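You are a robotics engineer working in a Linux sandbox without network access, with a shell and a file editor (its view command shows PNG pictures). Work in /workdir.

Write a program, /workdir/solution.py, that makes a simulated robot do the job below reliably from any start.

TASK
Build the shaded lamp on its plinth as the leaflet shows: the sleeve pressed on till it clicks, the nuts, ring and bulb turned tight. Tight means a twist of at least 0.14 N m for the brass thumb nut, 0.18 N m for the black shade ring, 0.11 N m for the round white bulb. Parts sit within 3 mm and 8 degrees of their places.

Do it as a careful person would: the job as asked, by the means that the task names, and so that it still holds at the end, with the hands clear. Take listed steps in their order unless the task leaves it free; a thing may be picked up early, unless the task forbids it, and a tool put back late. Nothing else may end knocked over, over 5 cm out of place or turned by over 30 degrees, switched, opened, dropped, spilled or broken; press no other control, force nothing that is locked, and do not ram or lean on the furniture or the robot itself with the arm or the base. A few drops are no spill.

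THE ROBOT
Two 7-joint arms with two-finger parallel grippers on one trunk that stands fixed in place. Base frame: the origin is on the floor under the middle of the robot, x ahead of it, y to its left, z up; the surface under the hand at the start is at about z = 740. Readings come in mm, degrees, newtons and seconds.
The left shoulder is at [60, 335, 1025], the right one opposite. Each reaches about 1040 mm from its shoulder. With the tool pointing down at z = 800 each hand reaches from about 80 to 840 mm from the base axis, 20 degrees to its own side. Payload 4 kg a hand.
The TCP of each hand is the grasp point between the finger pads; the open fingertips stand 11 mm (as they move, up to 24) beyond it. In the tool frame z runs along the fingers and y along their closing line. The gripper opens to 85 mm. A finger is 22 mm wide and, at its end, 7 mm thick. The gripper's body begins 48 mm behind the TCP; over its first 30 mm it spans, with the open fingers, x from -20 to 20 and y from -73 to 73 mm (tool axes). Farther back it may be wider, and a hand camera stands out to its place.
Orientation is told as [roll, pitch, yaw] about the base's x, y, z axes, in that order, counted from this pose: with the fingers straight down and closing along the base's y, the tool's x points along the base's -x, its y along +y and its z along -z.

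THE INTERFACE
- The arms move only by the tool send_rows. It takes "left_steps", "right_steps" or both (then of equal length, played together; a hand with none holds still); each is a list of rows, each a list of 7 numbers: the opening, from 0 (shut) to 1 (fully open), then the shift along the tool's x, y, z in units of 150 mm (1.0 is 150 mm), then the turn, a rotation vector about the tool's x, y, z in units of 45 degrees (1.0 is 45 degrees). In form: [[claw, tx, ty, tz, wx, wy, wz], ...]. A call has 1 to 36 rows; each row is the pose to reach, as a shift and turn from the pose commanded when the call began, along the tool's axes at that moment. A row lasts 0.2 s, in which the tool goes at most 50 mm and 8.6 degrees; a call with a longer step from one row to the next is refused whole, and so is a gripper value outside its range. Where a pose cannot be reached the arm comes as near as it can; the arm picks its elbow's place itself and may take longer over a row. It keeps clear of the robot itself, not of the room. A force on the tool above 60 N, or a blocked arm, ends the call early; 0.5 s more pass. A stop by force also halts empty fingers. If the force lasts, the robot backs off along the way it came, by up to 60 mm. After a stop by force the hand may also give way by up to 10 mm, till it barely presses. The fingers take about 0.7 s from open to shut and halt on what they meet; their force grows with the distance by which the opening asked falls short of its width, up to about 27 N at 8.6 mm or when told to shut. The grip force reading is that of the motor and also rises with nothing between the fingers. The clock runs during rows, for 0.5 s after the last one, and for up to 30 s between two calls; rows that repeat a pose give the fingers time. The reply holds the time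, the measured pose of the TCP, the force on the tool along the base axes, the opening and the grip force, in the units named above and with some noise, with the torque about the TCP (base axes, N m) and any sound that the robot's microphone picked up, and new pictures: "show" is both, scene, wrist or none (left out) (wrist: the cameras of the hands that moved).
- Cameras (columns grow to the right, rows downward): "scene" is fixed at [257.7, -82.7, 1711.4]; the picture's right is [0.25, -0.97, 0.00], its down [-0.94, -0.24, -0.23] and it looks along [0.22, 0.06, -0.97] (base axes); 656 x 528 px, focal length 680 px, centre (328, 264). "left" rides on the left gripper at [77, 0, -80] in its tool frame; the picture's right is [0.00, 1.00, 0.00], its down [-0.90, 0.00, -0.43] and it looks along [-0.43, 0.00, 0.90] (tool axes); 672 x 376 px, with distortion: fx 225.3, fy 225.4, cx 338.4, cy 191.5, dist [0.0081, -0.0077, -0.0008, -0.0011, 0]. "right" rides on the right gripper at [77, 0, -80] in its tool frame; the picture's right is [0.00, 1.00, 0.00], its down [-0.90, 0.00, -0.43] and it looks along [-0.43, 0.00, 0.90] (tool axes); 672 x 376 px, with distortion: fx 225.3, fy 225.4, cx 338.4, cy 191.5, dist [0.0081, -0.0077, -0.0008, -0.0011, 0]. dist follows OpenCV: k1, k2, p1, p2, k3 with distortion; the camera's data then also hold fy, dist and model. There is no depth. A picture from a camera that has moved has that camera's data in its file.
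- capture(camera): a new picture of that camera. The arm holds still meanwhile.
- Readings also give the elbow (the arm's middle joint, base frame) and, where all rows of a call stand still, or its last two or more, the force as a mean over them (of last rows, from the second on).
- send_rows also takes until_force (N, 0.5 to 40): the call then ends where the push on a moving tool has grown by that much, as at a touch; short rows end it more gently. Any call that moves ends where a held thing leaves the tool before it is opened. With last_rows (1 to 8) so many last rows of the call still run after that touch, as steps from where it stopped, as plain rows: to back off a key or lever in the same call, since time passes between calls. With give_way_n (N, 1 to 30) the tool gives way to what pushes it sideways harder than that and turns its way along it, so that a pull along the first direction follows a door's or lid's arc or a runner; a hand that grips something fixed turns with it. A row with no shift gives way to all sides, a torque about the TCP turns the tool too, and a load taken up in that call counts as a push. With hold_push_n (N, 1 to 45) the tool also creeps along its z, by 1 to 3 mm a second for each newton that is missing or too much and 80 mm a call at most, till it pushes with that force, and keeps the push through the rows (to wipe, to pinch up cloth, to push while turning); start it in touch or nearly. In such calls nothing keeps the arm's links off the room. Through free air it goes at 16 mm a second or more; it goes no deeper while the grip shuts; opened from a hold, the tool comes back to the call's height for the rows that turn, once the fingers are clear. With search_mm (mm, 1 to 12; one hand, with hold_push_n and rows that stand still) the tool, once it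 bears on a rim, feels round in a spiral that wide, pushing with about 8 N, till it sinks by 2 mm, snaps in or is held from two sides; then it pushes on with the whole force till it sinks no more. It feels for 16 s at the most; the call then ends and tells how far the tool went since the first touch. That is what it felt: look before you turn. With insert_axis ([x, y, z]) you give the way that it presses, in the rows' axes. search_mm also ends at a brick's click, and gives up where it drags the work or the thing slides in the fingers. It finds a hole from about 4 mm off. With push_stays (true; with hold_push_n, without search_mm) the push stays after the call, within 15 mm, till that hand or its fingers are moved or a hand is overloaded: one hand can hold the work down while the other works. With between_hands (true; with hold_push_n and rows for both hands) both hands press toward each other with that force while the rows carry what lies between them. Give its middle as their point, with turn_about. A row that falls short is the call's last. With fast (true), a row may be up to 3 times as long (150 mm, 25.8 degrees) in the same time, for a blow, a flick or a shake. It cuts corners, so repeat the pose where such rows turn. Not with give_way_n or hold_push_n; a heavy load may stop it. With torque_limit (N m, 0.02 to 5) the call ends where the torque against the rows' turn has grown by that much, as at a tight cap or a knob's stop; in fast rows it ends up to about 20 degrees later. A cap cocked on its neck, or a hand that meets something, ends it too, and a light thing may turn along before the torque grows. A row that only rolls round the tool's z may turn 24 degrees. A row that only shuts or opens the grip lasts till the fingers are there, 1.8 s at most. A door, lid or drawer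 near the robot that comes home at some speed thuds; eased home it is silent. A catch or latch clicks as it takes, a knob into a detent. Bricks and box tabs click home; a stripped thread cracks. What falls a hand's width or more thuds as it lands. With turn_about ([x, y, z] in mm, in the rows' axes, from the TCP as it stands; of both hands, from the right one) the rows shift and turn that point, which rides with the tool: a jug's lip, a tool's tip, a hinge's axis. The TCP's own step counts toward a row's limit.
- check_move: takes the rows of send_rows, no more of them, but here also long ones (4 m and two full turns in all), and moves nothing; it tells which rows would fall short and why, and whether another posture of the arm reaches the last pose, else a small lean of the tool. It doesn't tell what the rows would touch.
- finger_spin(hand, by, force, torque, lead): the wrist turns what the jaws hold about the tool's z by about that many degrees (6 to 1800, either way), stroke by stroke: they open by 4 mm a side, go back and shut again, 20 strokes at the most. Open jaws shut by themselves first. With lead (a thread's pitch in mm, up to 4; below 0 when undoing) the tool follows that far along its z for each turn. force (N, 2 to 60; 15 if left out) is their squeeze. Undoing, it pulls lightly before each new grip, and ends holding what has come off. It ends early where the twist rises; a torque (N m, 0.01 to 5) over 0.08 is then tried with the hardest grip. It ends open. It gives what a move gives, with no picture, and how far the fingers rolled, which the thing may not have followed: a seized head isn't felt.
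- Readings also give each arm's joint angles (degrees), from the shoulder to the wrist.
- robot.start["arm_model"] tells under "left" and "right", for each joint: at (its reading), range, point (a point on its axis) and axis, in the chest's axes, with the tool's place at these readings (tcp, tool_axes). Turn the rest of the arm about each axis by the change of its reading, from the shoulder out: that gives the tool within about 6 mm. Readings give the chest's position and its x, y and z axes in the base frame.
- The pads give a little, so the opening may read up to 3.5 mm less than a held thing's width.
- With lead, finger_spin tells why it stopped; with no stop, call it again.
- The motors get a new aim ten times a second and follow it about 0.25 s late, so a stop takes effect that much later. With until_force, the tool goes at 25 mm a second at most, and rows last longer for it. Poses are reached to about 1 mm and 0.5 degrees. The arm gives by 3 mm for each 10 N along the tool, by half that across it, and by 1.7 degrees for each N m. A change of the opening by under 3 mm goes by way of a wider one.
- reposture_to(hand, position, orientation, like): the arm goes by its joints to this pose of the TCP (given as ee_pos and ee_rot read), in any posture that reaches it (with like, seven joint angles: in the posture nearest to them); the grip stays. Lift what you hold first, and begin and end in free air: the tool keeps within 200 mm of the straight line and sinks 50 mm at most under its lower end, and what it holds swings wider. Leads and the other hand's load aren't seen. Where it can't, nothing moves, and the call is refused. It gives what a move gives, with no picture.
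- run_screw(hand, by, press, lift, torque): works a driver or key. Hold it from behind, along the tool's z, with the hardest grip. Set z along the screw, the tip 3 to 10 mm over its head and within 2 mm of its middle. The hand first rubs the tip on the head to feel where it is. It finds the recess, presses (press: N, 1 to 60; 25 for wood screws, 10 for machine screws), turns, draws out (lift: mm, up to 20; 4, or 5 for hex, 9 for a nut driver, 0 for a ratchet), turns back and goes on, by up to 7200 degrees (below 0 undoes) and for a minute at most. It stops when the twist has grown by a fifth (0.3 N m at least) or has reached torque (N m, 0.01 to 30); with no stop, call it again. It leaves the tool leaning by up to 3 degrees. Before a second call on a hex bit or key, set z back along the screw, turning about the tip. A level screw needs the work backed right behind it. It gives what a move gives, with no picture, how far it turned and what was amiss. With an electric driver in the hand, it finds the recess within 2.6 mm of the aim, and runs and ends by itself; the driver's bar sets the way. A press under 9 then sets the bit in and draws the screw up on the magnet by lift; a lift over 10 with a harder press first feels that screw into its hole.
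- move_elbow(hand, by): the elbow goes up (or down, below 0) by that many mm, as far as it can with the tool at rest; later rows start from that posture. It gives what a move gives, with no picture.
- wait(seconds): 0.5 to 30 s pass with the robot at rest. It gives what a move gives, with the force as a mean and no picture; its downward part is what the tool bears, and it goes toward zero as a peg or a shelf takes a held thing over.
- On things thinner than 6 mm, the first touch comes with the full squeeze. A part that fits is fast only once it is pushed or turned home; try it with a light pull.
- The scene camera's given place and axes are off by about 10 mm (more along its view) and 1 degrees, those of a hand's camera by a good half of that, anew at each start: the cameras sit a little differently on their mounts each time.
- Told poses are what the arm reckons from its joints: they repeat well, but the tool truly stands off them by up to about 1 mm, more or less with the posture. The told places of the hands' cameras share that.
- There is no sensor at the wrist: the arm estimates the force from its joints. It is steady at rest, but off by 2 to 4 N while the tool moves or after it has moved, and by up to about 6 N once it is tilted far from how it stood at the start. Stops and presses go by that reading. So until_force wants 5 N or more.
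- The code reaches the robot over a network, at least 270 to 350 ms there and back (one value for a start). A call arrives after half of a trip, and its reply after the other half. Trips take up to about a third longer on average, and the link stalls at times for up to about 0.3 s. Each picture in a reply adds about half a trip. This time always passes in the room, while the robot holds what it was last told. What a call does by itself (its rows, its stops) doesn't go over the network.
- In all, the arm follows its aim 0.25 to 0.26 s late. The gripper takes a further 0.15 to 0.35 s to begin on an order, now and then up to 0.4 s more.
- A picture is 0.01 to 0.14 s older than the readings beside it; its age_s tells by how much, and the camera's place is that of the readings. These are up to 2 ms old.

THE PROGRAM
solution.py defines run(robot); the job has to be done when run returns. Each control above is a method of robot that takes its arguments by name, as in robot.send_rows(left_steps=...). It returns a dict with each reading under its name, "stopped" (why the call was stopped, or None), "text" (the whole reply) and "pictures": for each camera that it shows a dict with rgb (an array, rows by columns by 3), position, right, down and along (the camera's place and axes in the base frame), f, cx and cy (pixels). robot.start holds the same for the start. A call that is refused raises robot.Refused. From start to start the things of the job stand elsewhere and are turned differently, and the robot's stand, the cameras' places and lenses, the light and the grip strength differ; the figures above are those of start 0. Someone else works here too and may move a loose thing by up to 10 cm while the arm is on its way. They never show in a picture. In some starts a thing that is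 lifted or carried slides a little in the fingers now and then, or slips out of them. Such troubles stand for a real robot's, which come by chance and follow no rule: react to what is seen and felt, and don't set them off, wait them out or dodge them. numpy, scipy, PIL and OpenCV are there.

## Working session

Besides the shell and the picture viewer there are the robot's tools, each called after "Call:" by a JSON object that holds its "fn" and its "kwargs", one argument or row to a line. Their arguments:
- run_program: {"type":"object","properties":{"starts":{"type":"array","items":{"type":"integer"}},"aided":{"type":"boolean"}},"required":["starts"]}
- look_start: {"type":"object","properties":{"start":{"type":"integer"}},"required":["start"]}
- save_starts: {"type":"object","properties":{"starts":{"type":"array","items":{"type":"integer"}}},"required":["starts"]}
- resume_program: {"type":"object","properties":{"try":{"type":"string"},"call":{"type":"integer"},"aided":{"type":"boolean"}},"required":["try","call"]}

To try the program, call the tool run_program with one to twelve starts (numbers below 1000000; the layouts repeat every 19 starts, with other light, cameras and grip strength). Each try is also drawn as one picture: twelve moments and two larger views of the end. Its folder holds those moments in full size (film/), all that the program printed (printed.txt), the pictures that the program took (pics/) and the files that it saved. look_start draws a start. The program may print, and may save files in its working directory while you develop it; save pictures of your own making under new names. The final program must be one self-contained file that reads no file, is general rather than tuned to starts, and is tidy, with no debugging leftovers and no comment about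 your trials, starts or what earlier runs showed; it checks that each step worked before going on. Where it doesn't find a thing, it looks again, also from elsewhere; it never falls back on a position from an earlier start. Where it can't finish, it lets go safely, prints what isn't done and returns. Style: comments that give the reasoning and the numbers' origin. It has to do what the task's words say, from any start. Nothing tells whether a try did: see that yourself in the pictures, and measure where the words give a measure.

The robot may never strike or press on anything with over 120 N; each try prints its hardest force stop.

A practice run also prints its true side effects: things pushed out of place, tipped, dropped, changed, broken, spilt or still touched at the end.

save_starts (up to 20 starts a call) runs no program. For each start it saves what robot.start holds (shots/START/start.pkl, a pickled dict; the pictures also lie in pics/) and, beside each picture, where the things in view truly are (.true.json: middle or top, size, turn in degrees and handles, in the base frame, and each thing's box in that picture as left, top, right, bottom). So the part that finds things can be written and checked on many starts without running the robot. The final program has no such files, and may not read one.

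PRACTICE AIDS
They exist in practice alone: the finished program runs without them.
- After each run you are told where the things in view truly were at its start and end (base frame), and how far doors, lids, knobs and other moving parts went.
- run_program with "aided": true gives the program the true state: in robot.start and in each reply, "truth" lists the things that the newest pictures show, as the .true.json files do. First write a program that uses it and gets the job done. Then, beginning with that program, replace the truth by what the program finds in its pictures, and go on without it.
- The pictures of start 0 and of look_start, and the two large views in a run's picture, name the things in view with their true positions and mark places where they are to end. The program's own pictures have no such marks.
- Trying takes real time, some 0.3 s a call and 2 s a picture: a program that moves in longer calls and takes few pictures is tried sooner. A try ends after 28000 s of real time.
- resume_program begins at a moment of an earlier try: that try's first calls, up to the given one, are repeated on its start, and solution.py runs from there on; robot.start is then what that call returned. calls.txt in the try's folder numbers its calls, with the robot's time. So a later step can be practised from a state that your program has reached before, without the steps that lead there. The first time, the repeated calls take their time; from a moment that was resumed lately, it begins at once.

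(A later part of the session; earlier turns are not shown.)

```bash
cd /workdir; cat > dev/lg.sh <<'E'
#!/bin/bash
# lg.sh RUN_startS [from_time to_time]: short log (no moves) or full log between robot times
f=/workdir/runs/$1/log.txt
if [ -z "$2" ]; then grep -v -E '^ *[0-9]+/ *[0-9]+ +([0-9]+ [LR] |pic|> (plan|find_lamp|see_held|look_round|inspect|put_on|screw))' $f | sed -E 's/^ *([0-9]+)\/ *[0-9]+ +/\1 /; s/, /,/g; s/true tilt/tt/' | cut -c1-${W:-200}
else awk -F/ -v a=$2 -v b=$3 '$1+0>=a && $1+0<=b' $f | grep -v -E ' pic |> (plan|find_lamp|see_held)' | sed -E 's/^ *([0-9]+)\/ *[0-9]+ +/\1 /; s/, /,/g; s/true tilt/tt/; s/hand\): //' | cut -c1-${W:-260}; fi
E
chmod +x dev/lg.sh; dev/lg.sh 018_start114 | tail -n +10
```

```text
51 locate thumb nut (120,192) [476.6,-153.1,758.4] tilt 0 | err [-0.4,-0.1,0.4] tt 0 2.2s
51 locate thumb nut (120,192) [373.7,176.4,746.5] tilt 5 | err [-0.3,-0.6,0.5] tt 0 1.4s
51 < survey board [524.5,-40.4,740.0] foot [ 1.433e+02 -3.000e-02] mounts [[-0.7,-0.7,-2.9,-0.1,-0.5,0.1],[1.7,-1.8,-3.5,-0.5,-0.2,0.2]] plinth [574.8,-40.1,752.4]
51 > pick_up holder
76 < plan left final True lean 0 grasp [0.0,0.0,23.8] open 62 picktilt 0 posture [-35.8,53.6,563.9] -> [574.8,-40.1,774.4] tilt 0 posture [-39.1,66.5,642.3]
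86 locate holder (10,10) [599.7,183.2,759.3] tilt 0 | err [-0.3,0.2,0.3] tt 0 1.2s
86 < plan left final True lean 0 grasp [0.0,0.0,23.8] open 62 picktilt 0 posture [-35.8,53.7,564.0] -> [574.8,-40.1,774.4] tilt 0 posture [-39.1,66.5,642.3]
103 < see_held moved [-0.0,0.0,-1.0] 0.0deg shares [0.47,0.24,0.19,0.47] [574.6,-40.2,813.2] tilt 0 | err [-0.4,-0.2,0.2] tt 0
103 < find_lamp plinth moved [-0.3,0.1,0.6] 0.24deg share 0.51 n 593 [574.5,-40.0,770.5] tilt 0 | err [-0.5,0.0,1.5] tt 0
108 off [0.9,-0.5,2.9]
111 off [-0.7,0.4,-2.3]
112 off [-0.6,0.3,-2.0]
114 off [-0.4,-0.2,-2.0]
116 off [-0.2,0.8,-1.4]
118 off [0.0,0.2,-1.7]
118 < find_lamp plinth moved [0.2,-0.0,-0.3] 0.10deg share 0.56 n 916 [574.7,-40.0,770.2] tilt 0 | err [-0.3,-0.0,1.2] tt 0
118 < inspect left -0.4 shares [0.57,0.57,0.56] [574.8,-40.5,781.3] tilt 0 | err [-0.2,0.5,0.3] tt 0
118 ## The holder is on.
118 > pick_up thumb nut
118 < plan left final True lean 0 grasp [0.0,0.0,29.0] open 40 picktilt 0 posture [-25.8,65.5,645.1] -> [574.7,-85.0,780.7] tilt 0 posture [-23.7,72.5,671.0]
125 off [-0.3,-0.5,-1.9]
127 off [0.2,0.7,-1.9]
127 locate thumb nut (10,10) [476.6,-152.8,758.3] tilt 0 | err [-0.4,0.2,0.3] tt 0 0.4s
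127 < plan left final True lean 0 grasp [0.0,0.0,29.0] open 40 picktilt 0 posture [-25.8,65.5,644.9] -> [574.7,-85.0,780.7] tilt 0 posture [-23.7,72.5,671.0]
142 < see_held moved [-0.0,0.9,1.0] 0.0deg shares [0.77,0.77,0.22,0.77] [574.3,-84.7,811.0] tilt 0 | err [0.3,0.3,-0.0] tt 1
142 < find_lamp plinth moved [0.2,-0.0,-0.1] 0.05deg share 0.53 n 618 [574.8,-40.1,770.1] tilt 0 | err [-0.2,-0.1,1.1] tt 0
155 < find_lamp plinth moved [0.3,0.5,0.3] 0.32deg share 0.56 n 838 [575.1,-39.6,770.5] tilt 0 | err [0.1,-0.6,1.5] tt 0
155 < inspect left 4.4 shares [0.68,0.68,0.67] [575.4,-85.4,791.3] tilt 3 | err [-0.6,-0.4,0.3] tt 0
218 off [0.2,-1.3,0.7]
288 < screw True
295 < find_lamp plinth moved [-1.1,-0.2,-0.3] 0.25deg share 0.58 n 892 [574.0,-39.8,770.1] tilt 0 | err [0.0,-0.8,1.1] tt 0
295 < inspect left -0.3 shares [0.62,0.62,0.17] [574.3,-85.8,786.3] tilt 3 | err [0.3,-0.8,0.3] tt 0
295 ## The thumb nut is on.
295 > pick_up thumb nut
300 off [1.8,-0.7,0.1]
300 < plan right final True lean 0 grasp [0.0,0.0,29.0] open 40 picktilt 5 posture [83.9,62.6,612.4] -> [573.9,5.2,780.6] tilt 0 posture [55.1,64.6,623.5]
306 off [-1.9,-0.2,-0.3]
308 off [-1.7,-0.7,-0.8]
310 locate thumb nut (10,10) [373.3,176.1,746.5] tilt 0 | err [-0.7,-0.9,0.5] tt 0 0.5s
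310 < plan right final True lean 0 grasp [0.0,0.0,29.0] open 40 picktilt 0 posture [87.3,57.9,601.8] -> [573.9,5.2,780.6] tilt 0 posture [55.1,64.6,623.5]
326 < see_held moved [0.0,-0.8,0.7] 0.0deg shares [0.75,0.75,0.24,0.75] [572.8,4.9,810.7] tilt 0 | err [-1.2,-1.1,-0.3] tt 1
326 < find_lamp plinth moved [-0.4,0.1,0.6] 0.04deg share 0.57 n 610 [573.6,-39.7,770.7] tilt 0 | err [-0.4,-0.7,1.7] tt 0
339 < find_lamp plinth moved [-0.0,-0.4,-0.3] 0.21deg share 0.64 n 773 [573.6,-40.1,770.5] tilt 0 | err [-0.4,-0.1,1.5] tt 0
339 < inspect left 4.5 shares [0.75,0.75,0.75] [573.8,5.8,791.4] tilt 1 | err [-0.2,-0.2,0.4] tt 0
364 off [-1.0,1.4,-0.1]
412 off [1.4,0.9,1.2]
468 < screw True
475 < find_lamp plinth moved [2.1,-0.1,0.2] 0.59deg share 0.56 n 970 [575.7,-40.2,770.7] tilt 0 | err [-0.3,-0.2,1.7] tt 0
475 < inspect left -0.0 shares [0.72,0.73,0.32] [575.5,5.7,787.1] tilt 3 | err [0.5,-0.3,1.1] tt 0
475 ## The thumb nut is on.
475 > pick_up insert
481 < plan left final True lean 0 grasp [0.0,0.0,34.1] open 46 picktilt 0 posture [-55.9,44.1,465.3] -> [575.8,-40.6,780.8] tilt 0 posture [-53.7,68.5,645.8]
492 locate insert (10,10) [499.7,200.2,761.6] tilt 0 | err [-0.3,0.2,0.6] tt 0 0.5s
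492 < plan left final True lean 0 grasp [0.0,0.0,34.1] open 46 picktilt 0 posture [-55.9,44.0,465.3] -> [575.8,-40.6,780.8] tilt 0 posture [-53.7,68.5,645.8]
506 off [1.0,0.8,-0.9]
509 < see_held moved [-0.1,0.5,-0.2] 0.0deg shares [0.57,0.16,0.17,0.57] [576.2,-41.0,816.4] tilt 0 | err [0.2,0.0,1.4] tt 1
509 < find_lamp holder moved [-0.3,1.0,-0.2] 0.25deg share 0.60 n 716 [575.5,-39.7,781.6] tilt 0 | err [-0.5,0.3,0.6] tt 0
525 < find_lamp holder moved [-0.1,-0.3,-0.2] 0.16deg share 0.52 n 730 [575.4,-39.9,781.4] tilt 0 | err [-0.6,0.1,0.4] tt 0
525 < inspect left 1.0 shares [0.56,0.56,0.56] [576.3,-40.3,790.4] tilt 3 | err [-0.7,-0.3,1.4] tt 0
525 ## The insert is on.
525 > pick_up sleeve
525 < plan left final True lean 0 grasp [0.0,0.0,46.0] open 57 picktilt 0 posture [-39.1,43.9,449.6] -> [575.4,-39.9,788.4] tilt 0 posture [-39.2,70.6,648.3]
534 locate sleeve (10,10) [430.6,95.0,772.3] tilt 0 | err [-0.4,-0.0,0.3] tt 0 0.7s
534 < plan left final True lean 0 grasp [0.0,0.0,46.0] open 57 picktilt 0 posture [-39.1,43.8,449.3] -> [575.4,-39.9,788.4] tilt 0 posture [-39.2,70.6,648.3]
550 < see_held moved [0.0,-0.1,2.6] 0.0deg shares [0.45,0.47,0.29,0.47] [574.6,-39.4,834.2] tilt 0 | err [-0.4,0.6,-0.8] tt 0
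550 < find_lamp holder moved [0.2,0.2,-0.3] 0.15deg share 0.57 n 578 [575.5,-39.7,781.2] tilt 0 | err [-0.5,0.3,0.2] tt 0
554 off [0.2,-0.1,2.3]
556 off [0.7,-0.1,5.5]
560 off [-0.4,0.3,-6.3]
567 < find_lamp holder moved [-0.1,-0.1,-0.1] 0.13deg share 0.59 n 447 [575.4,-39.8,781.0] tilt 0 | err [-0.6,0.2,0.0] tt 0
567 < inspect left 0.4 shares [0.54,0.53,0.53] [575.4,-39.7,808.3] tilt 1 | err [-0.6,0.3,0.3] tt 0
567 ## The sleeve is on.
567 > pick_up shade
567 < plan left final True lean 49 grasp [67.6,-0.0,28.1] open 10 picktilt 49 posture [41.9,44.7,483.9] -> [575.5,-39.7,805.9] tilt 1 posture [41.1,94.2,662.9]
578 locate shade (10,10) [582.1,-222.2,762.4] tilt 0 | err [1.1,-0.2,-0.6] tt 0 0.3s
578 < plan left final True lean 49 grasp [67.6,-0.0,28.1] open 10 picktilt 49 posture [41.9,44.6,484.6] -> [575.5,-39.7,805.9] tilt 1 posture [41.1,94.2,662.9]
594 < see_held moved [-0.3,-1.6,-0.6] 1.9deg shares [0.82,0.88,0.19,0.12] [575.7,-39.0,858.5] tilt 3 | err [-0.3,1.0,-0.5] tt 3
594 < find_lamp sleeve moved [-0.2,0.2,-0.5] 0.00deg share 0.46 n 409 [575.3,-39.5,807.9] tilt 1 | err [-0.7,0.5,-0.1] tt 0
612 < find_lamp sleeve moved [0.6,-0.5,0.5] 0.00deg share 0.33 n 653 [575.8,-40.0,808.3] tilt 1 | err [-0.2,0.0,0.3] tt 0
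612 < inspect left -0.1 shares [0.84,0.76,0.76] [575.0,-40.5,816.3] tilt 0 | err [0.0,0.5,0.3] tt 0
612 ## The shade is on.
612 > pick_up shade ring
612 < plan left final True lean 0 grasp [0.0,0.0,26.2] open 73 picktilt 0 posture [24.5,50.0,530.1] -> [575.8,-40.0,807.0] tilt 1 posture [21.9,69.1,643.6]
620 locate shade ring (10,10) [439.5,-29.2,758.7] tilt 0 | err [-0.5,-0.2,0.7] tt 0 0.7s
620 < plan left final True lean 0 grasp [0.0,0.0,26.2] open 73 picktilt 0 posture [24.6,49.9,529.8] -> [575.8,-40.0,807.0] tilt 1 posture [21.9,69.1,643.6]
636 < see_held moved [0.0,0.2,-0.3] 0.0deg shares [0.54,0.54,0.23,0.54] [575.8,-40.7,853.0] tilt 1 | err [-0.2,-0.7,1.0] tt 1
636 < find_lamp sleeve moved [0.1,-0.1,0.5] 0.00deg share 0.32 n 430 [575.9,-40.0,808.8] tilt 1 | err [-0.1,-0.0,0.8] tt 0
644 off [-0.6,-1.3,-0.8]
650 < find_lamp sleeve moved [0.2,0.2,0.7] 0.00deg share 0.42 n 463 [576.2,-39.9,809.6] tilt 1 | err [0.2,0.1,1.6] tt 0
650 < inspect left 6.0 shares [0.22,0.53,0.53] [575.6,-39.9,820.6] tilt 1 | err [-0.4,0.1,-0.4] tt 0
742 < screw False
749 < find_lamp sleeve moved [-1.3,0.1,1.0] 0.00deg share 0.32 n 480 [574.9,-39.8,810.6] tilt 1 | err [-0.1,-0.8,1.6] tt 0
749 < inspect left -1.3 shares [0.59,0.57,0.31] [575.3,-39.2,814.3] tilt 1 | err [0.3,-0.2,0.3] tt 0
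749 ## Trying the shade ring again: the shade ring is not yet tight
749 > recover
757 < find_lamp sleeve moved [-0.5,0.5,0.2] 0.00deg share 0.44 n 383 [574.4,-39.3,810.7] tilt 1 | err [-0.6,-0.3,1.7] tt 0
757 < inspect left -1.4 shares [0.57,0.56,0.3] [575.4,-39.2,814.4] tilt 1 | err [0.4,-0.2,0.4] tt 0
792 < screw False
798 < find_lamp sleeve moved [-0.3,-0.3,0.1] 0.00deg share 0.43 n 387 [574.0,-39.6,810.8] tilt 1 | err [-1.0,0.4,1.8] tt 0
798 < inspect left -1.4 shares [0.58,0.56,0.3] [575.0,-39.5,814.6] tilt 1 | err [-0.0,0.5,0.6] tt 0
798 ## Stopped: the shade ring is not yet tight. Not done: shade ring,bulb
798 aim error median [0.24 0.24 0.35]
```

```bash
cd /workdir && dev/lg.sh 018_start114 156 168; echo ...; dev/lg.sh 018_start114 235 289; echo; dev/lg.sh 018_start114 636 800 | grep -v -E 'find_lamp|inspect'
```

```text
158 94 L 1  [574.4,-84.6,847.3] [-0.1,-0.1,105.0] F [-0.6,0.5,-0.6] Tz 0.1 w 30.0 0.1 j7 36.1  
159 95 L 1  [575.7,-84.8,837.9] [0.0,-0.2,105.0] F [0.6,0.7,1.0] Tz 0.12 w 30.0 0.1 j7 36.2  
161 96 L 8 f9 [575.2,-85.2,814.2] [-0.1,-0.2,105.0] F [0.3,1.0,-0.5] Tz 0.14 w 30.0 0.2 j7 36.0  
163 97 L 1  [575.4,-84.7,814.2] [0.1,0.2,104.9] F [0.4,0.8,-1.3] Tz 0.2 w 28.4 0.0 j7 36.3  
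167 98 L 8  [575.5,-84.9,814.9] [0.0,-0.2,-67.3] F [1.6,1.4,0.2] Tz 0.11 w 29.3 0.1 j7 -130.4  
168 99 L 1  [575.3,-84.7,814.0] [0.0,-0.2,-67.5] F [1.6,1.5,-0.4] Tz 0.06 w 21.6 9.7 j7 -130.3  
...
235 121 L 1  [575.3,-84.6,809.5] [0.0,0.0,-37.3] F [0.8,0.7,0.4] Tz 0.15 w 29.3 0.0 j7 153.1  
240 122 L 13  [575.2,-84.1,809.3] [0.1,0.1,-92.0] F [-0.2,0.6,-0.8] Tz 0.08 w 29.3 0.0 j7 -106.2  
241 123 L 1  [575.2,-84.2,809.6] [0.1,0.0,-92.3] F [-0.4,0.2,-0.8] Tz 0.11 w 29.3 0.0 j7 -105.9  
243 124 L 1  [575.1,-84.2,809.6] [0.0,0.0,-92.3] F [-0.3,0.2,-0.5] Tz 0.12 w 21.6 7.6 j7 -105.9  
248 125 L 13  [575.7,-84.9,809.6] [-0.2,-0.2,-37.4] F [0.4,-2.1,-0.9] Tz 0.05 w 20.4 5.6 j7 151.3  
250 126 L 1  [575.4,-84.3,809.2] [-0.2,-0.2,-37.3] F [-0.2,0.1,-0.6] Tz 0.05 w 29.3 0.0 j7 151.2  
254 127 L 9  [575.2,-84.3,809.6] [0.0,-0.1,173.9] F [0.8,0.4,-0.2] Tz 0.27 w 29.3 0.0 j7 -8.1  
254 128 L 1  [575.3,-84.2,809.7] [0.0,-0.1,173.7] F [0.6,1.1,-0.7] Tz 0.16 w 29.3 0.0 j7 -7.9  
285 129 L finger_spin  [575.6,-84.4,809.3] [0.2,-0.1,50.3] F [0.2,1.2,-1.6] Tz 0.03 w 32.8 0.0 j7 98.8 the twist at the wrist rose to the torque asked for ['fingers rolled: 323.0','strokes: 4']
287 130 L 1  [575.6,-84.4,809.3] [0.2,-0.1,50.3] F [0.1,1.1,-1.5] Tz 0.02 w 29.5 0.1 j7 98.8  
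288 131 L 2  [575.4,-85.0,844.8] [0.1,-0.1,50.3] F [0.6,0.9,-0.6] Tz 0.15 w 29.5 0.0 j7 98.1  
288 < screw True
288 > inspect thumb nut

636 318 L 3  [575.3,-40.5,872.2] [-0.7,1.0,150.6] F [-0.9,1.3,-1.3] Tz 0.08 w 55.6 26.7 j7 19.9  
636 < see_held moved [0.0,0.2,-0.3] 0.0deg shares [0.54,0.54,0.23,0.54] [575.8,-40.7,853.0] tilt 1 | err [-0.2,-0.7,1.0] tt 1
638 320 L 1  [575.2,-39.8,858.8] [-0.6,1.0,150.6] F [1.0,1.3,-0.6] Tz 0.14 w 55.6 26.6 j7 20.5  
640 321 L 8 f6 [574.9,-39.9,843.7] [-0.7,1.0,150.6] F [0.9,0.5,0.3] Tz 0.1 w 55.6 26.3 j7 20.9  
642 322 L 1  [575.0,-40.0,843.9] [-0.7,1.0,150.6] F [0.5,0.6,0.6] Tz 0.11 w 63.6 0.1 j7 20.9  
644 323 L 3  [573.7,-41.4,878.1] [-0.7,1.0,150.6] F [-0.5,0.1,-0.5] Tz 0.13 w 63.6 0.0 j7 19.7  
644 off [-0.6,-1.3,-0.8]
646 324 L 2  [544.3,-96.0,875.6] [-0.2,0.2,150.3] F [0.0,0.5,0.4] Tz 0.08 w 63.6 0.2 j7 12.8  
648 326 L 4  [608.3,15.2,875.9] [0.4,-0.3,150.0] F [0.1,0.1,-0.4] Tz 0.14 w 63.6 0.0 j7 26.1  
650 328 L 2  [576.0,-40.3,874.6] [-0.3,0.1,150.1] F [0.1,0.8,-1.3] Tz 0.22 w 63.6 0.0 j7 19.6  
650 > screw shade ring
652 330 L 1  [575.9,-39.1,863.2] [-0.2,-0.1,150.1] F [0.4,-0.1,-0.4] Tz 0.06 w 63.6 0.0 j7 20.6  
654 331 L 8 f9 [576.9,-39.9,840.1] [-0.2,-0.2,150.1] F [-0.1,0.6,-0.4] Tz 0.14 w 63.6 0.1 j7 21.0  
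656 332 L 1  [576.8,-39.9,840.2] [-0.2,-0.1,150.1] F [-0.4,0.6,0.0] Tz 0.0 w 62.0 0.1 j7 21.0  
660 333 L 8  [576.5,-40.1,840.5] [0.1,-0.1,-37.2] F [0.5,1.0,-0.5] Tz 0.09 w 62.4 0.0 j7 -146.1  
661 334 L 1  [576.5,-39.8,840.1] [0.1,0.0,-37.4] F [0.5,1.1,-0.8] Tz 0.01 w 62.4 0.0 j7 -145.9  
662 335 L 1  [576.1,-40.1,840.4] [0.1,0.0,-37.4] F [0.1,0.5,-0.5] Tz -0.04 w 54.5 2.3 j7 -145.9  
668 336 L 13  [576.4,-39.0,837.9] [-0.1,0.3,17.5] F [-2.1,0.8,-0.6] Tz 0.03 w 54.0 2.2 j7 100.2  
669 337 L 1  [576.2,-40.2,838.3] [-0.1,0.1,17.7] F [0.3,0.6,-0.6] Tz 0.12 w 62.9 0.1 j7 100.1  
674 338 L 11  [576.5,-39.8,838.5] [0.1,0.0,-90.2] F [1.5,0.6,-0.7] Tz -0.03 w 62.9 0.0 j7 -99.0  
675 339 L 1  [575.9,-39.2,838.2] [-0.1,-0.1,-90.6] F [0.4,1.0,-0.8] Tz -0.07 w 56.0 7.5 j7 -98.6  
680 340 L 13  [575.8,-39.4,835.7] [0.0,-0.1,-35.9] F [-1.8,2.4,2.1] Tz 0.09 w 56.0 8.3 j7 149.9  
682 341 L 1  [575.8,-39.4,835.6] [-0.1,0.0,-36.0] F [0.3,0.4,-0.1] Tz 0.1 w 62.4 0.0 j7 150.1  
688 342 L 13  [576.0,-39.8,835.7] [0.0,0.0,-93.2] F [-0.4,0.9,-0.7] Tz 0.09 w 62.4 0.1 j7 -96.0  
689 343 L 1  [576.1,-39.8,835.2] [0.0,0.0,-93.6] F [-0.7,0.2,-0.2] Tz -0.02 w 62.4 0.1 j7 -95.8  
690 344 L 1  [575.9,-39.8,835.4] [-0.2,0.0,-93.6] F [-3.3,0.7,0.6] Tz 0.12 w 56.0 7.6 j7 -95.9  
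696 345 L 13  [575.9,-39.8,833.6] [0.0,0.1,-38.8] F [-3.6,0.6,-1.1] Tz 0.15 w 56.0 7.5 j7 152.5  
697 346 L 1  [576.1,-39.8,833.8] [0.0,0.1,-38.4] F [0.4,1.0,-0.3] Tz 0.11 w 62.4 0.0 j7 152.2  
702 347 L 13  [576.1,-40.3,833.7] [0.1,0.0,-94.1] F [0.8,0.2,-0.4] Tz 0.2 w 62.4 0.0 j7 -97.0  
703 348 L 1  [576.4,-39.9,834.6] [0.1,0.0,-94.4] F [0.5,-0.6,-0.3] Tz 0.05 w 62.4 0.1 j7 -96.8  
705 349 L 1  [576.0,-39.9,834.6] [-0.1,0.0,-94.4] F [-2.3,0.4,0.3] Tz 0.08 w 56.0 7.1 j7 -96.9  
710 350 L 13  [576.8,-39.5,835.3] [-0.3,0.0,-39.5] F [-1.1,-0.7,1.7] Tz 0.16 w 55.6 7.1 j7 152.5  ['heard: pop']
712 351 L 1  [576.4,-39.7,833.6] [-0.3,0.0,-39.4] F [0.6,-0.4,-0.6] Tz 0.26 w 62.4 0.1 j7 152.2  
715 352 L 10  [575.8,-40.3,833.2] [-0.2,-0.1,172.5] F [0.1,0.6,-0.2] Tz 0.05 w 62.4 0.2 j7 -1.4  
716 353 L 1  [576.1,-40.1,835.0] [-0.2,-0.1,172.3] F [-0.1,0.5,-0.6] Tz 0.12 w 62.4 0.1 j7 -1.3  
739 354 L finger_spin  [575.2,-39.1,834.6] [-0.3,-0.1,-7.4] F [0.8,1.2,-0.1] Tz -0.08 w 69.2 0.1 j7 144.4  ['fingers rolled: 360.0','strokes: 3']
741 355 L 1  [575.2,-39.1,834.6] [-0.3,-0.1,-7.4] F [0.7,0.9,-0.2] Tz 0.02 w 63.1 0.0 j7 144.4  
742 356 L 2  [575.3,-39.2,869.5] [-0.3,-0.1,-7.4] F [1.0,0.4,-0.8] Tz 0.03 w 63.1 0.0 j7 144.7  
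742 < screw False
744 357 L 5  [544.3,16.9,875.5] [0.0,-0.2,30.0] F [0.0,0.9,-1.1] Tz 0.17 w 63.1 0.1 j7 112.4  
746 359 L 4  [608.1,-96.6,875.7] [0.2,0.0,29.9] F [0.8,1.0,-0.9] Tz 0.03 w 63.1 0.1 j7 110.3  
749 361 L 2  [576.0,-40.8,875.0] [0.1,-0.1,29.9] F [0.5,-0.2,-0.4] Tz 0.08 w 63.1 0.0 j7 110.4  
749 ## Trying the shade ring again: the shade ring is not yet tight
749 > recover
752 363 L 1  [576.3,-40.5,884.6] [0.1,-0.1,29.9] F [0.5,0.5,-0.6] Tz -0.03 w 63.1 0.0 j7 110.5  
753 364 L 2  [607.1,-96.3,876.3] [0.2,-0.1,29.9] F [1.5,1.2,-1.7] Tz 0.15 w 63.1 0.0 j7 110.0  
755 366 L 4  [542.4,16.6,877.3] [-0.1,-0.2,29.9] F [1.2,0.2,-0.8] Tz 0.06 w 63.1 0.0 j7 111.3  
757 368 L 2  [574.4,-39.8,876.7] [0.3,0.0,29.9] F [0.5,1.4,-1.1] Tz 0.03 w 63.1 0.1 j7 110.4  
757 > screw shade ring
759 370 L 1  [575.7,-39.2,857.5] [0.0,-0.1,29.9] F [-0.6,0.6,-0.4] Tz 0.06 w 63.1 0.0 j7 110.2  
762 371 L 8 f9 [574.4,-38.9,833.5] [0.1,-0.1,29.9] F [0.4,0.3,0.1] Tz 0.07 w 63.1 0.2 j7 109.9  
763 372 L 1  [574.5,-39.0,833.9] [0.1,-0.1,29.9] F [0.1,0.1,-0.2] Tz 0.05 w 63.1 0.1 j7 109.9  
766 373 L 8  [574.0,-39.7,834.0] [0.1,-0.2,-161.3] F [0.6,1.7,-0.2] Tz -0.01 w 63.1 0.1 j7 -31.0  
790 374 L finger_spin  [574.8,-39.8,833.7] [-0.2,0.0,18.6] F [0.9,0.1,0.0] Tz 0.16 w 68.5 0.1 j7 118.6  ['fingers rolled: 360.0','strokes: 3']
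791 375 L 1  [574.8,-39.8,833.7] [-0.2,0.0,18.6] F [0.7,0.4,-0.2] Tz 0.2 w 63.6 0.1 j7 118.6  
792 376 L 2  [574.4,-39.9,869.2] [-0.3,-0.1,18.6] F [0.6,0.9,-0.5] Tz -0.03 w 63.6 0.1 j7 118.9  
792 < screw False
794 377 L 2  [606.9,-95.5,877.0] [0.3,-0.1,30.0] F [0.4,1.3,-0.6] Tz 0.02 w 63.6 0.0 j7 109.0  
796 379 L 4  [541.5,17.1,878.0] [0.0,-0.2,30.0] F [0.1,0.0,0.4] Tz 0.09 w 63.6 0.0 j7 109.2  
798 381 L 2  [574.8,-39.1,877.1] [0.3,-0.2,30.0] F [0.2,1.4,-0.7] Tz 0.02 w 63.6 0.0 j7 108.1  
798 ## Stopped: the shade ring is not yet tight. Not done: shade ring,bulb
798 aim error median [0.24 0.24 0.35]
```

```bash
cd /workdir && dev/lg.sh 018_start115 | grep -E 'screw|##|!' ; dev/lg.sh 018_start115 690 750 | grep -v -E 'find_lamp|> inspect' | tail -42; dev/lg.sh 018_start120 | grep -E 'screw|##|!'
```

```text
110 ## The holder is on.
272 < screw True
279 ## The thumb nut is on.
431 < screw False
446 ## Trying the thumb nut again: the thumb nut is not yet tight
492 < screw True
498 ## The thumb nut is on.
537 ## The insert is on.
576 ## The sleeve is on.
618 ## The shade is on.
707 ! screw stopped in row 5 (right hand): the held thing left the tool; the commanded pose is now the measured one
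707 ## Trying the shade ring again: stopped in row 5 (right hand): the held thing left the tool; the commanded pose is now the measured one
745 ! screw stopped in row 13 (right hand): the held thing left the tool; the commanded pose is now the measured one
745 ## Stopped: stopped in row 13 (right hand): the held thing left the tool; the commanded pose is now the measured one. Not done: shade ring,bulb
690 372 R 1  [424.0,-37.5,835.6] [0.1,-0.1,-40.2] F [0.0,-0.2,0.1] Tz 0.05 w 62.7 0.0 j7 54.5  
691 373 R 1  [424.5,-37.3,835.7] [0.0,0.1,-39.9] F [-0.1,-0.6,1.2] Tz 0.04 w 54.9 3.8 j7 55.3  
696 374 R 13  [424.4,-37.7,834.2] [-0.1,0.1,14.7] F [-0.2,-2.5,3.5] Tz -0.1 w 54.3 3.2 j7 -149.9  
698 375 R 1  [424.3,-38.0,832.7] [0.0,0.3,14.9] F [-0.3,-0.9,0.9] Tz -0.02 w 61.9 0.0 j7 -149.5  
702 376 R 13  [424.1,-37.4,833.4] [0.0,0.0,-42.4] F [0.4,-1.0,-1.0] Tz -0.02 w 61.9 0.0 j7 50.9  
703 377 R 1  [424.0,-37.4,833.5] [0.0,-0.1,-42.6] F [0.3,-1.0,-1.4] Tz -0.04 w 61.9 0.1 j7 50.8  
705 378 R 1  [424.0,-37.4,833.5] [0.0,-0.1,-42.6] F [0.5,-1.0,-1.2] Tz -0.06 w 54.3 3.5 j7 50.8  
707 379 R 13  [424.1,-37.2,833.3] [0.0,-0.1,-126.5] F [0.9,-0.7,-1.0] Tz -0.01 w 54.0 2.7 j7 6.2 stopped in row 5 (right the held thing left the tool 
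707 ! screw stopped in row 5 (right the held thing left the tool; the commanded pose is now the measured one
707 ## Trying the shade ring again: stopped in row 5 (right the held thing left the tool; the commanded pose is now the measured one
707 > recover
708 380 R 2  [423.6,-37.4,873.9] [0.0,-0.2,-126.6] F [0.3,-0.9,-2.0] Tz -0.06 w 54.0 2.4 j7 6.9  
710 381 R 1  [424.2,-37.2,874.6] [0.0,-0.1,-126.6] F [0.0,-1.3,-0.1] Tz -0.04 w 59.9 0.1 j7 7.0  
711 382 R 2  [367.5,-5.5,875.2] [0.0,-0.2,-119.9] F [0.9,1.0,0.4] Tz -0.09 w 59.9 0.0 j7 4.7  
713 384 R 4  [481.2,-70.0,874.7] [-0.4,-0.2,-119.9] F [-0.1,-0.8,-0.6] Tz -0.07 w 59.9 0.0 j7 20.3  
715 386 R 2  [424.1,-37.1,875.0] [0.2,0.0,-119.9] F [0.8,-0.6,-0.6] Tz -0.04 w 59.9 0.1 j7 12.3  
715 < inspect left 5.4 shares [0.21,0.52,0.52] [424.2,-37.6,819.5] tilt 1 | err [-0.8,0.4,0.5] tt 0
715 > screw shade ring
717 388 R 1  [424.5,-37.4,874.8] [0.2,0.0,-119.9] F [0.4,-1.1,-1.0] Tz -0.05 w 64.1 0.1 j7 12.4  
718 389 R 1  [424.7,-37.0,862.2] [0.1,-0.1,-119.9] F [0.4,-0.1,0.4] Tz 0.02 w 64.1 0.1 j7 12.1  
721 390 R 8 f9 [424.6,-37.7,839.3] [0.2,0.0,-119.9] F [-0.1,-1.5,0.4] Tz 0.0 w 64.1 0.2 j7 11.5  
722 391 R 1  [424.6,-37.6,839.6] [0.2,0.0,-119.9] F [0.0,-1.6,0.0] Tz -0.02 w 62.7 0.1 j7 11.5  
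725 392 R 7  [423.7,-37.4,839.6] [0.3,-0.1,22.9] F [-2.1,0.0,0.5] Tz -0.06 w 62.7 0.0 j7 118.6  
727 393 R 1  [424.5,-37.7,839.2] [0.2,0.0,22.6] F [-1.1,-0.4,-0.7] Tz -0.07 w 54.0 3.0 j7 118.5  
732 394 R 13  [424.4,-37.2,837.6] [-0.3,-0.1,77.3] F [-0.2,-0.5,2.7] Tz 0.07 w 54.0 3.2 j7 -93.4  
733 395 R 1  [424.5,-37.8,836.5] [-0.2,-0.1,77.5] F [0.3,-0.4,0.5] Tz 0.15 w 62.7 0.0 j7 -93.1  
737 396 R 11  [424.6,-37.9,836.9] [0.4,0.0,-36.2] F [0.4,-1.7,0.7] Tz -0.07 w 62.7 0.0 j7 58.3  
738 397 R 1  [424.0,-37.8,836.7] [0.2,0.0,-36.5] F [0.3,-1.6,0.3] Tz -0.04 w 62.7 0.0 j7 58.1  
740 398 R 1  [424.3,-37.9,836.8] [-0.1,0.2,-36.6] F [0.4,-2.3,0.3] Tz -0.04 w 55.2 5.1 j7 58.5  
745 399 R 13  [424.9,-37.4,835.3] [-0.2,0.0,18.3] F [1.1,-1.5,1.2] Tz -0.03 w 54.0 2.5 j7 -147.3 stopped in row 13 (right the held thing left the tool 
745 ! screw stopped in row 13 (right the held thing left the tool; the commanded pose is now the measured one
745 ## Stopped: stopped in row 13 (right the held thing left the tool; the commanded pose is now the measured one. Not done: shade ring,bulb
745 aim error median [0.23 0.27 0.33]
128 ## The holder is on.
295 < screw True
303 ## The thumb nut is on.
471 < screw True
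478 ## The thumb nut is on.
517 ## The insert is on.
558 ! put_on the left arm fell short
558 ## Trying the sleeve again: the left arm fell short
596 ## The sleeve is on.
643 ## The shade is on.
731 ! screw stopped in row 7 (left hand): the held thing left the tool; the commanded pose is now the measured one
731 ## Trying the shade ring again: stopped in row 7 (left hand): the held thing left the tool; the commanded pose is now the measured one
738 ! inspect the left arm fell short
738 ## Stopped: the left arm fell short. Not done: shade ring,bulb
```

```bash
cd /workdir && dev/lg.sh 018_start115 643 690 | grep -v -E '> inspect' | tail -26;  echo; dev/lg.sh 018_start120 668 740 | grep -v -E '> inspect' | tail -40; echo; dev/lg.sh 018_start120 545 562; dev/lg.sh 018_start115 390 446 | grep -E 'spin|inspect l'
```

```text
644 349 R 1  [425.0,-37.2,858.0] [1.4,-0.4,-120.1] F [-0.7,-0.1,0.2] Tz 0.05 w 54.9 26.7 j7 -6.8  
646 350 R 8 f6 [424.8,-37.9,843.2] [1.4,-0.4,-120.2] F [0.1,-1.3,1.5] Tz 0.17 w 54.9 27.2 j7 -7.7  
648 351 R 1  [425.0,-37.9,843.6] [1.4,-0.4,-120.2] F [0.0,-0.9,1.4] Tz 0.13 w 64.1 0.1 j7 -7.7  
649 352 R 3  [424.5,-37.2,878.8] [1.5,-0.3,-120.2] F [-0.4,-0.5,0.4] Tz -0.1 w 64.1 0.1 j7 -5.4  
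651 353 R 2  [368.2,-5.1,875.2] [0.3,0.1,-120.3] F [2.0,-1.8,-0.6] Tz -0.01 w 64.1 0.1 j7 -12.4  
653 355 R 4  [481.6,-70.1,874.7] [-0.2,0.2,-120.1] F [0.9,-0.6,-0.4] Tz -0.12 w 64.1 0.0 j7 3.7  
654 357 R 2  [424.6,-38.8,875.0] [0.1,0.1,-120.2] F [-0.6,0.1,1.0] Tz -0.13 w 64.1 0.0 j7 -4.2  
654 < find_lamp sleeve moved [-0.3,0.4,0.3] 0.02deg share 0.41 n 460 [424.3,-37.4,808.7] tilt 1 | err [-0.7,0.6,0.7] tt 0
654 < inspect left 7.1 shares [0.25,0.52,0.52] [424.6,-37.6,820.9] tilt 1 | err [-0.4,0.4,-0.1] tt 0
654 > screw shade ring
656 359 R 1  [424.4,-37.9,863.3] [-0.1,-0.1,-120.1] F [0.2,-0.6,0.7] Tz -0.1 w 64.1 0.1 j7 -4.6  
659 360 R 8 f9 [424.0,-37.2,840.7] [-0.1,-0.1,-120.1] F [0.8,-1.1,0.5] Tz 0.02 w 64.1 0.0 j7 -5.9  
661 361 R 1  [424.0,-37.2,840.6] [-0.1,-0.1,-120.1] F [0.6,-0.7,0.3] Tz 0.01 w 62.7 0.0 j7 -5.9  
664 362 R 7  [424.8,-37.2,841.2] [0.3,0.0,40.2] F [-0.5,-0.4,0.2] Tz -0.06 w 62.7 0.0 j7 130.3  
665 363 R 1  [425.3,-37.8,840.9] [0.1,0.0,39.9] F [1.6,-1.8,0.6] Tz 0.1 w 56.0 7.2 j7 130.1  
670 364 R 13  [424.2,-36.7,838.9] [-0.1,0.0,94.6] F [0.9,-1.0,1.2] Tz -0.02 w 55.7 6.6 j7 -79.4  ['heard: pop']
671 365 R 1  [424.4,-37.0,837.8] [0.0,0.0,94.9] F [1.5,1.4,-0.7] Tz -0.04 w 62.4 0.1 j7 -79.1  
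675 366 R 10  [424.5,-37.3,837.6] [-0.1,0.1,-32.5] F [-0.7,0.0,-0.3] Tz -0.04 w 62.4 0.1 j7 63.7  
676 367 R 1  [424.3,-37.3,837.7] [-0.1,0.0,-32.7] F [-0.4,0.0,-0.2] Tz -0.08 w 62.4 0.0 j7 63.6  
678 368 R 1  [424.1,-37.4,838.1] [-0.1,0.0,-32.7] F [0.2,1.3,-0.1] Tz -0.08 w 54.3 2.4 j7 63.6  
683 369 R 13  [424.5,-37.2,836.2] [-0.4,0.0,22.5] F [-0.6,-1.9,0.7] Tz 0.07 w 54.0 2.1 j7 -145.1  
684 370 R 1  [424.5,-37.4,836.0] [0.1,-0.1,22.7] F [-0.6,-1.0,-0.7] Tz -0.14 w 63.3 0.1 j7 -144.4  
689 371 R 13  [424.1,-37.1,836.1] [0.3,-0.1,-39.9] F [0.0,-0.2,0.4] Tz 0.03 w 63.3 0.1 j7 54.8  
690 372 R 1  [424.0,-37.5,835.6] [0.1,-0.1,-40.2] F [0.0,-0.2,0.1] Tz 0.05 w 62.7 0.0 j7 54.5  

681 > screw shade ring
684 351 L 1  [475.1,62.0,863.9] [0.2,0.1,165.0] F [-2.4,0.5,1.9] Tz 0.07 w 63.6 0.1 j7 134.5  
686 352 L 8 f9 [475.4,61.2,841.0] [0.2,0.1,165.0] F [-1.8,0.7,2.5] Tz -0.09 w 63.6 0.0 j7 133.8  
688 353 L 1  [475.2,61.3,840.8] [-0.1,-0.1,165.0] F [-1.4,0.8,2.1] Tz -0.09 w 62.8 0.1 j7 133.7  
690 354 L 5  [474.9,61.3,840.9] [0.0,-0.2,-89.8] F [-0.5,0.6,2.4] Tz 0.04 w 62.8 0.0 j7 48.6  
691 355 L 1  [474.8,61.3,840.7] [0.0,-0.1,-90.1] F [-1.7,0.0,2.1] Tz -0.07 w 54.4 5.2 j7 48.8  
696 356 L 13  [475.1,61.4,839.9] [0.1,0.1,93.3] F [-2.5,0.1,4.6] Tz -0.11 w 54.0 4.2 j7 175.7  ['left hand out of reach,approached as far as the arm can: row 8 (row 8: joint 6,7 at its end (1 is at the shoulder); short by 1.0 mm and 11.0 degrees)']
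696 off [0.1,0.1,1.7]
697 357 L 1  [475.2,61.1,837.9] [0.1,0.1,93.7] F [-1.3,-1.2,0.5] Tz -0.05 w 62.8 0.0 j7 175.2  
697 off [0.1,-0.3,-2.0]
700 358 L 7  [475.3,62.4,838.5] [0.1,-0.3,-118.4] F [-1.7,-0.8,-0.1] Tz -0.15 w 62.8 0.1 j7 55.7  
701 359 L 1  [475.1,62.2,837.7] [0.0,-0.3,-118.7] F [-1.2,0.1,0.6] Tz -0.04 w 62.8 0.0 j7 55.9  
703 360 L 1  [475.3,61.1,837.9] [0.0,-0.3,-118.8] F [-3.0,0.8,0.4] Tz -0.16 w 54.4 5.2 j7 55.9  
707 361 L 13  [474.7,61.9,837.1] [-0.3,0.1,93.1] F [0.6,0.6,4.5] Tz -0.23 w 54.4 4.8 j7 175.5  ['left hand out of reach,approached as far as the arm can: row 7 (row 7: joint 7 at its end (1 is at the shoulder); short by 1.0 mm and 16.0 degrees)']
707 off [-0.5,0.4,1.5]
709 362 L 1  [473.7,61.9,836.2] [-0.3,0.1,93.1] F [-1.7,1.7,2.7] Tz -0.11 w 62.0 0.0 j7 175.3  
712 363 L 7  [473.6,62.2,836.7] [0.2,0.3,-118.9] F [-2.0,0.3,2.5] Tz -0.19 w 62.4 0.1 j7 55.8  
713 364 L 1  [474.2,61.4,835.7] [-0.2,-0.1,-119.1] F [-1.4,1.1,3.0] Tz -0.26 w 62.0 0.1 j7 56.4  
714 365 L 1  [474.2,61.3,835.9] [-0.2,-0.1,-119.1] F [-1.1,0.9,2.2] Tz -0.27 w 54.8 5.0 j7 56.4  
719 366 L 13  [473.8,61.6,836.1] [-0.2,-0.1,93.0] F [2.5,-2.1,2.6] Tz -0.21 w 54.4 4.0 j7 175.5  ['left hand out of reach,approached as far as the arm can: row 7 (row 7: joint 6,7 at its end (1 is at the shoulder); short by 2.0 mm and 16.0 degrees)']
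719 off [-0.9,0.2,2.6]
721 367 L 1  [474.4,61.6,835.5] [0.0,-0.1,93.0] F [-1.7,-0.3,2.0] Tz -0.07 w 62.4 0.0 j7 175.8  
724 368 L 7  [472.3,62.1,834.9] [-0.1,0.2,-118.3] F [-0.7,1.1,0.3] Tz -0.11 w 62.4 0.0 j7 54.6  
724 off [-1.6,0.5,-1.1]
725 369 L 1  [474.4,61.9,833.2] [-0.2,0.2,-118.5] F [-2.2,0.8,1.7] Tz -0.02 w 62.4 0.0 j7 55.0  
727 370 L 1  [474.0,61.1,833.4] [-0.3,0.2,-118.5] F [-2.4,0.1,2.3] Tz -0.07 w 54.8 4.4 j7 54.9  
731 371 L 13  [473.2,61.6,835.0] [-0.2,0.3,92.9] F [-1.1,0.6,2.8] Tz -0.17 w 54.4 3.1 j7 175.4 stopped in row 7 (left the held thing left the tool ['left hand out of reach,approached as far as the arm can: row 7 (row 7: joint 7 at its end (1 is at the shoulder
731 ! screw stopped in row 7 (left the held thing left the tool; the commanded pose is now the measured one
731 ## Trying the shade ring again: stopped in row 7 (left the held thing left the tool; the commanded pose is now the measured one
731 > recover
732 372 L 2  [472.8,61.7,874.9] [-0.2,0.3,93.0] F [-0.5,-1.4,0.9] Tz -0.25 w 54.4 2.8 j7 175.3  
734 373 L 1  [472.9,61.7,874.7] [-0.2,0.2,93.0] F [-0.5,-1.2,1.9] Tz -0.23 w 60.0 0.1 j7 175.3  
735 374 L 2  [410.5,62.1,875.4] [-0.1,-0.2,90.1] F [-0.9,0.7,2.1] Tz -0.07 w 60.0 0.2 j7 167.9  
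737 376 L 4  [459.8,61.5,875.2] [0.1,0.3,90.0] F [-1.4,1.0,1.5] Tz -0.1 w 60.0 0.1 j7 175.6  ['left hand out of reach,approached as far as the arm can: row 2 (row 2: joint 6,7 at its end (1 is at the shoulder); short by 15.0 mm and 0.0 degrees)']
737 off [-80.3,0.1,-0.5]
738 378 L 1  [461.2,61.7,875.9] [-0.5,0.1,90.5] F [-1.1,1.1,2.1] Tz -0.03 w 60.0 0.0 j7 175.1  ['left hand out of reach,approached as far as the arm can: row 1 (row 1: joint 6,7 at its end (1 is at the shoulder); short by 14.0 mm and 0.0 degrees)']
738 off [-13.9,0.3,0.2]
738 ! inspect the left arm fell short
738 ## Stopped: the left arm fell short. Not done: shade ring,bulb
738 aim error median [0.23 0.24 0.28]

546 255 L 6  [529.4,28.1,861.4] [-0.3,0.1,59.1] F [-0.3,-0.7,0.6] Tz -0.01 w 38.8 36.3 j7 82.3  
548 257 L 3  [473.0,61.7,862.0] [-0.2,0.1,59.5] F [-1.2,0.4,2.3] Tz -0.18 w 38.8 36.3 j7 81.4  
548 < see_held moved [-0.2,0.0,5.8] 0.0deg shares [0.29,0.49,0.53,0.48] [473.0,61.6,830.5] tilt 0 | err [0.0,-0.4,-0.5] tt 0
548 < find_lamp holder moved [0.7,-0.5,0.1] 0.03deg share 0.56 n 588 [474.3,60.5,780.8] tilt 0 | err [0.3,-0.5,-0.2] tt 0
550 259 L 1  [473.6,61.2,853.4] [-0.2,0.1,59.5] F [-2.0,0.1,3.6] Tz -0.08 w 38.8 36.7 j7 81.3  
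553 260 L 9 f6 [474.5,60.7,839.4] [-0.2,0.1,59.5] F [-2.2,-0.7,6.7] Tz -0.05 w 38.8 36.7 j7 81.0  
553 off [0.3,0.1,2.6]
555 261 L 6 f18 [474.7,61.1,838.4] [-0.1,0.1,59.6] F [-2.7,1.9,14.3] Tz -0.14 w 38.8 36.9 j7 81.0  ['heard: snap']
555 off [0.5,0.5,6.1]
557 262 L 1  [474.6,61.2,838.4] [-0.1,0.1,59.6] F [-1.4,-0.5,3.0] Tz -0.12 w 46.8 0.0 j7 81.0  
558 263 L 3  [474.4,60.9,866.4] [-0.2,0.1,59.0] F [-0.8,-0.3,2.5] Tz -0.23 w 46.8 0.3 j7 81.7  
558 off [-0.2,-0.4,-7.0]
558 ! put_on the left arm fell short
558 ## Trying the sleeve again: the left arm fell short
558 > recover
559 264 L 1  [473.7,61.1,877.0] [-0.2,0.1,59.1] F [-0.1,0.5,2.2] Tz -0.13 w 46.8 0.1 j7 81.8  
559 > pick_up sleeve
559 < plan left final True lean 0 grasp [0.0,0.0,46.0] open 57 picktilt 0 posture [-61.5,53.2,510.2] -> [474.3,60.5,787.8] tilt 0 posture [-61.7,53.2,509.9]
561 266 L 1  [473.5,61.1,876.6] [-0.1,0.1,59.1] F [0.3,0.1,2.2] Tz -0.12 w 56.8 0.0 j7 81.8  
562 267 L 2  [418.5,94.5,888.5] [-0.3,0.1,59.6] F [-1.0,-1.1,1.4] Tz -0.16 w 56.8 0.0 j7 80.8  
428 205 R finger_spin  [424.3,5.8,809.3] [0.2,0.0,49.4] F [0.5,0.3,0.3] Tz -0.03 w 33.6 0.0 j7 -147.8  ['fingers rolled: 360.0','strokes: 3']
446 < inspect left 0.3 shares [0.65,0.66,0.26] [423.7,6.1,786.7] tilt 4 | err [-0.3,0.1,0.7] tt 0
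```

```bash
cd /workdir && ls runs | tr '\n' ' '; for d in runs/00[7-9]* runs/01[0-3]*; do for f in $d/log.txt $d/printed.txt; do [ -f $f ] && n=$(grep -c -i "pop" $f) && [ $n -gt 0 ] && { echo "== $f"; grep -i -B2 "pop" $f | cut -c1-210 | head -14; break; }; done; done
```

```text
002_start14 003_start14 004_start14 005_start14 006_start21 006_start23 006_start27 006_start29 006_start31 006_start36 007_start14 008_start14 009_start14 009_start33 009_start52 009_start71 009_start90 010_start90 011_start33 012_start33 013_start33 014_start114 014_start116 014_start125 015_start114 015_start116 015_start125 016_start117 016_start118 016_start119 016_start120 016_start121 016_start122 016_start123 016_start124 017_start115 017_start126 017_start127 017_start128 017_start129 017_start130 017_start131 017_start132 018_start114 018_start115 018_start120 018_start128 == runs/007_start14/log.txt
ring t92/125 [441.0, -39.5, 777.2] [0.2, -0.2, -20.0] F [-0.1, 0.2, -0.7] Tz -0.07 w 55.4 ff 19.9 j7 90.6  
   truth ring [([575.0, -41.0, 840.0], 75.0, 0)]
down t100/142 [574.8, -40.1, 839.2] [-0.2, -0.2, -19.9] F [0.4, -1.3, 1.4] Tz 0.02 w 55.4 ff 20.0 j7 109.1 stopped in row 13 (right hand): the force on the tool changed by as much as was asked ['heard: pop']
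--
back t256/527 [574.0, -38.4, 870.1] [0.3, 0.1, 19.7] F [0.2, -0.1, 0.2] Tz 0.05 w 51.8 ff 0.1 j7 137.4  
shut t258/530 [574.5, -38.6, 870.4] [0.3, 0.0, 20.0] F [-0.2, 1.9, 2.9] Tz 0.08 w 44.6 ff 19.5 j7 137.7  
turn t264/546 [574.0, -38.8, 867.7] [0.2, -0.2, 59.7] F [1.0, 1.5, 2.3] Tz -0.07 w 44.6 ff 19.4 j7 -119.6  ['heard: pop']
== runs/009_start14/log.txt
   truth ring [([574.0, -41.0, 821.0], 74.0, 0)]
shut t265/557 [574.3, -40.3, 840.7] [0.1, 0.2, 10.4] F [0.7, 0.7, 0.0] Tz -0.13 w 56.2 ff 19.5 j7 130.0  
turn t271/581 [574.9, -40.0, 839.4] [0.2, 0.0, 50.3] F [-0.2, 0.8, 1.0] Tz -0.13 w 56.2 ff 19.1 j7 -125.0  ['heard: pop']
--
turn t340/763 [574.5, -40.3, 834.3] [0.0, 0.0, 51.2] F [-0.9, -2.3, 1.9] Tz -0.1 w 54.4 ff 19.7 j7 -124.6  
shut t351/780 [575.3, -40.3, 834.4] [0.4, -0.2, 11.2] F [0.8, 1.2, 2.2] Tz -0.17 w 55.4 ff 19.8 j7 127.0  
turn t357/805 [575.5, -40.2, 833.7] [0.0, -0.5, 51.3] F [2.2, -0.2, 3.1] Tz -0.09 w 55.4 ff 19.6 j7 -124.7  ['heard: pop']
== runs/009_start33/log.txt
   truth ring [([575.0, -42.0, 840.0], 74.0, 1)]
   truth sleeve [([575.0, -41.0, 808.0], 77.0, 0)]
down t280/676 [574.8, -40.6, 838.9] [0.2, -0.4, -20.4] F [-2.2, 2.2, 5.3] Tz 0.13 w 55.4 ff 34.6 j7 108.3  ['heard: pop']
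== runs/009_start71/log.txt
   truth ring [([577.0, -42.0, 840.0], 74.0, 0)]
   truth sleeve [([576.0, -41.0, 808.0], 77.0, 0)]
down t271/681 [576.4, -40.6, 838.9] [0.0, -0.2, -20.3] F [-2.0, -1.9, 11.7] Tz -0.01 w 55.4 ff 20.7 j7 108.9  ['heard: pop']
--
turn t389/1006 [575.6, -40.8, 885.1] [-0.1, 0.0, -6.3] F [1.5, -1.0, 1.3] Tz -0.01 w 0.0 ff 17.2 j7 -175.8  ['right hand out of reach, approached as far as the arm can: row 1 (row 1: joint 7 at its end (1 is at
shut t400/1020 [575.2, -40.6, 888.7] [-0.2, 0.1, -46.6] F [0.6, -1.2, 1.8] Tz 0.11 w 0.0 ff 16.7 j7 73.8  
turn t409/1045 [573.6, -39.7, 822.0] [-0.1, 0.0, -6.5] F [-2.1, -2.3, 8.5] Tz 0.05 w 0.0 ff 11.0 j7 -176.8  ['heard: pop']
== runs/012_start33/log.txt
start [574.9, -41.6, 858.9] F [-0.3, 1.7, -2.4] T [-0.3, -0.1, 0.11] []
pre [574.7, -40.9, 841.0] F [-2.0, 0.4, -0.4] T [0.06, -0.41, 0.14] []
0 [574.4, -41.0, 839.3] F [-1.8, 0.4, -1.5] T [-0.01, -0.3, 0.17] ['heard: pop']
== runs/013_start33/log.txt
up [575.3, -40.7, 853.1] [0.1, -0.4, -119.9] F [-1.5, 1.1, -5.0] T [-0.17, -0.28, -0.01] w 54.5 34.5 []
up [575.3, -40.8, 853.6] [0.1, -0.4, -119.9] F [-1.3, 1.5, -4.8] T [-0.25, -0.16, 0.05] w 54.5 35.1 []
regrip [575.7, -40.3, 836.9] [-0.2, 0.0, -120.0] F [-3.2, 2.6, -1.1] T [-0.34, -0.45, 0.01] w 54.5 34.5 ['heard: pop']
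```

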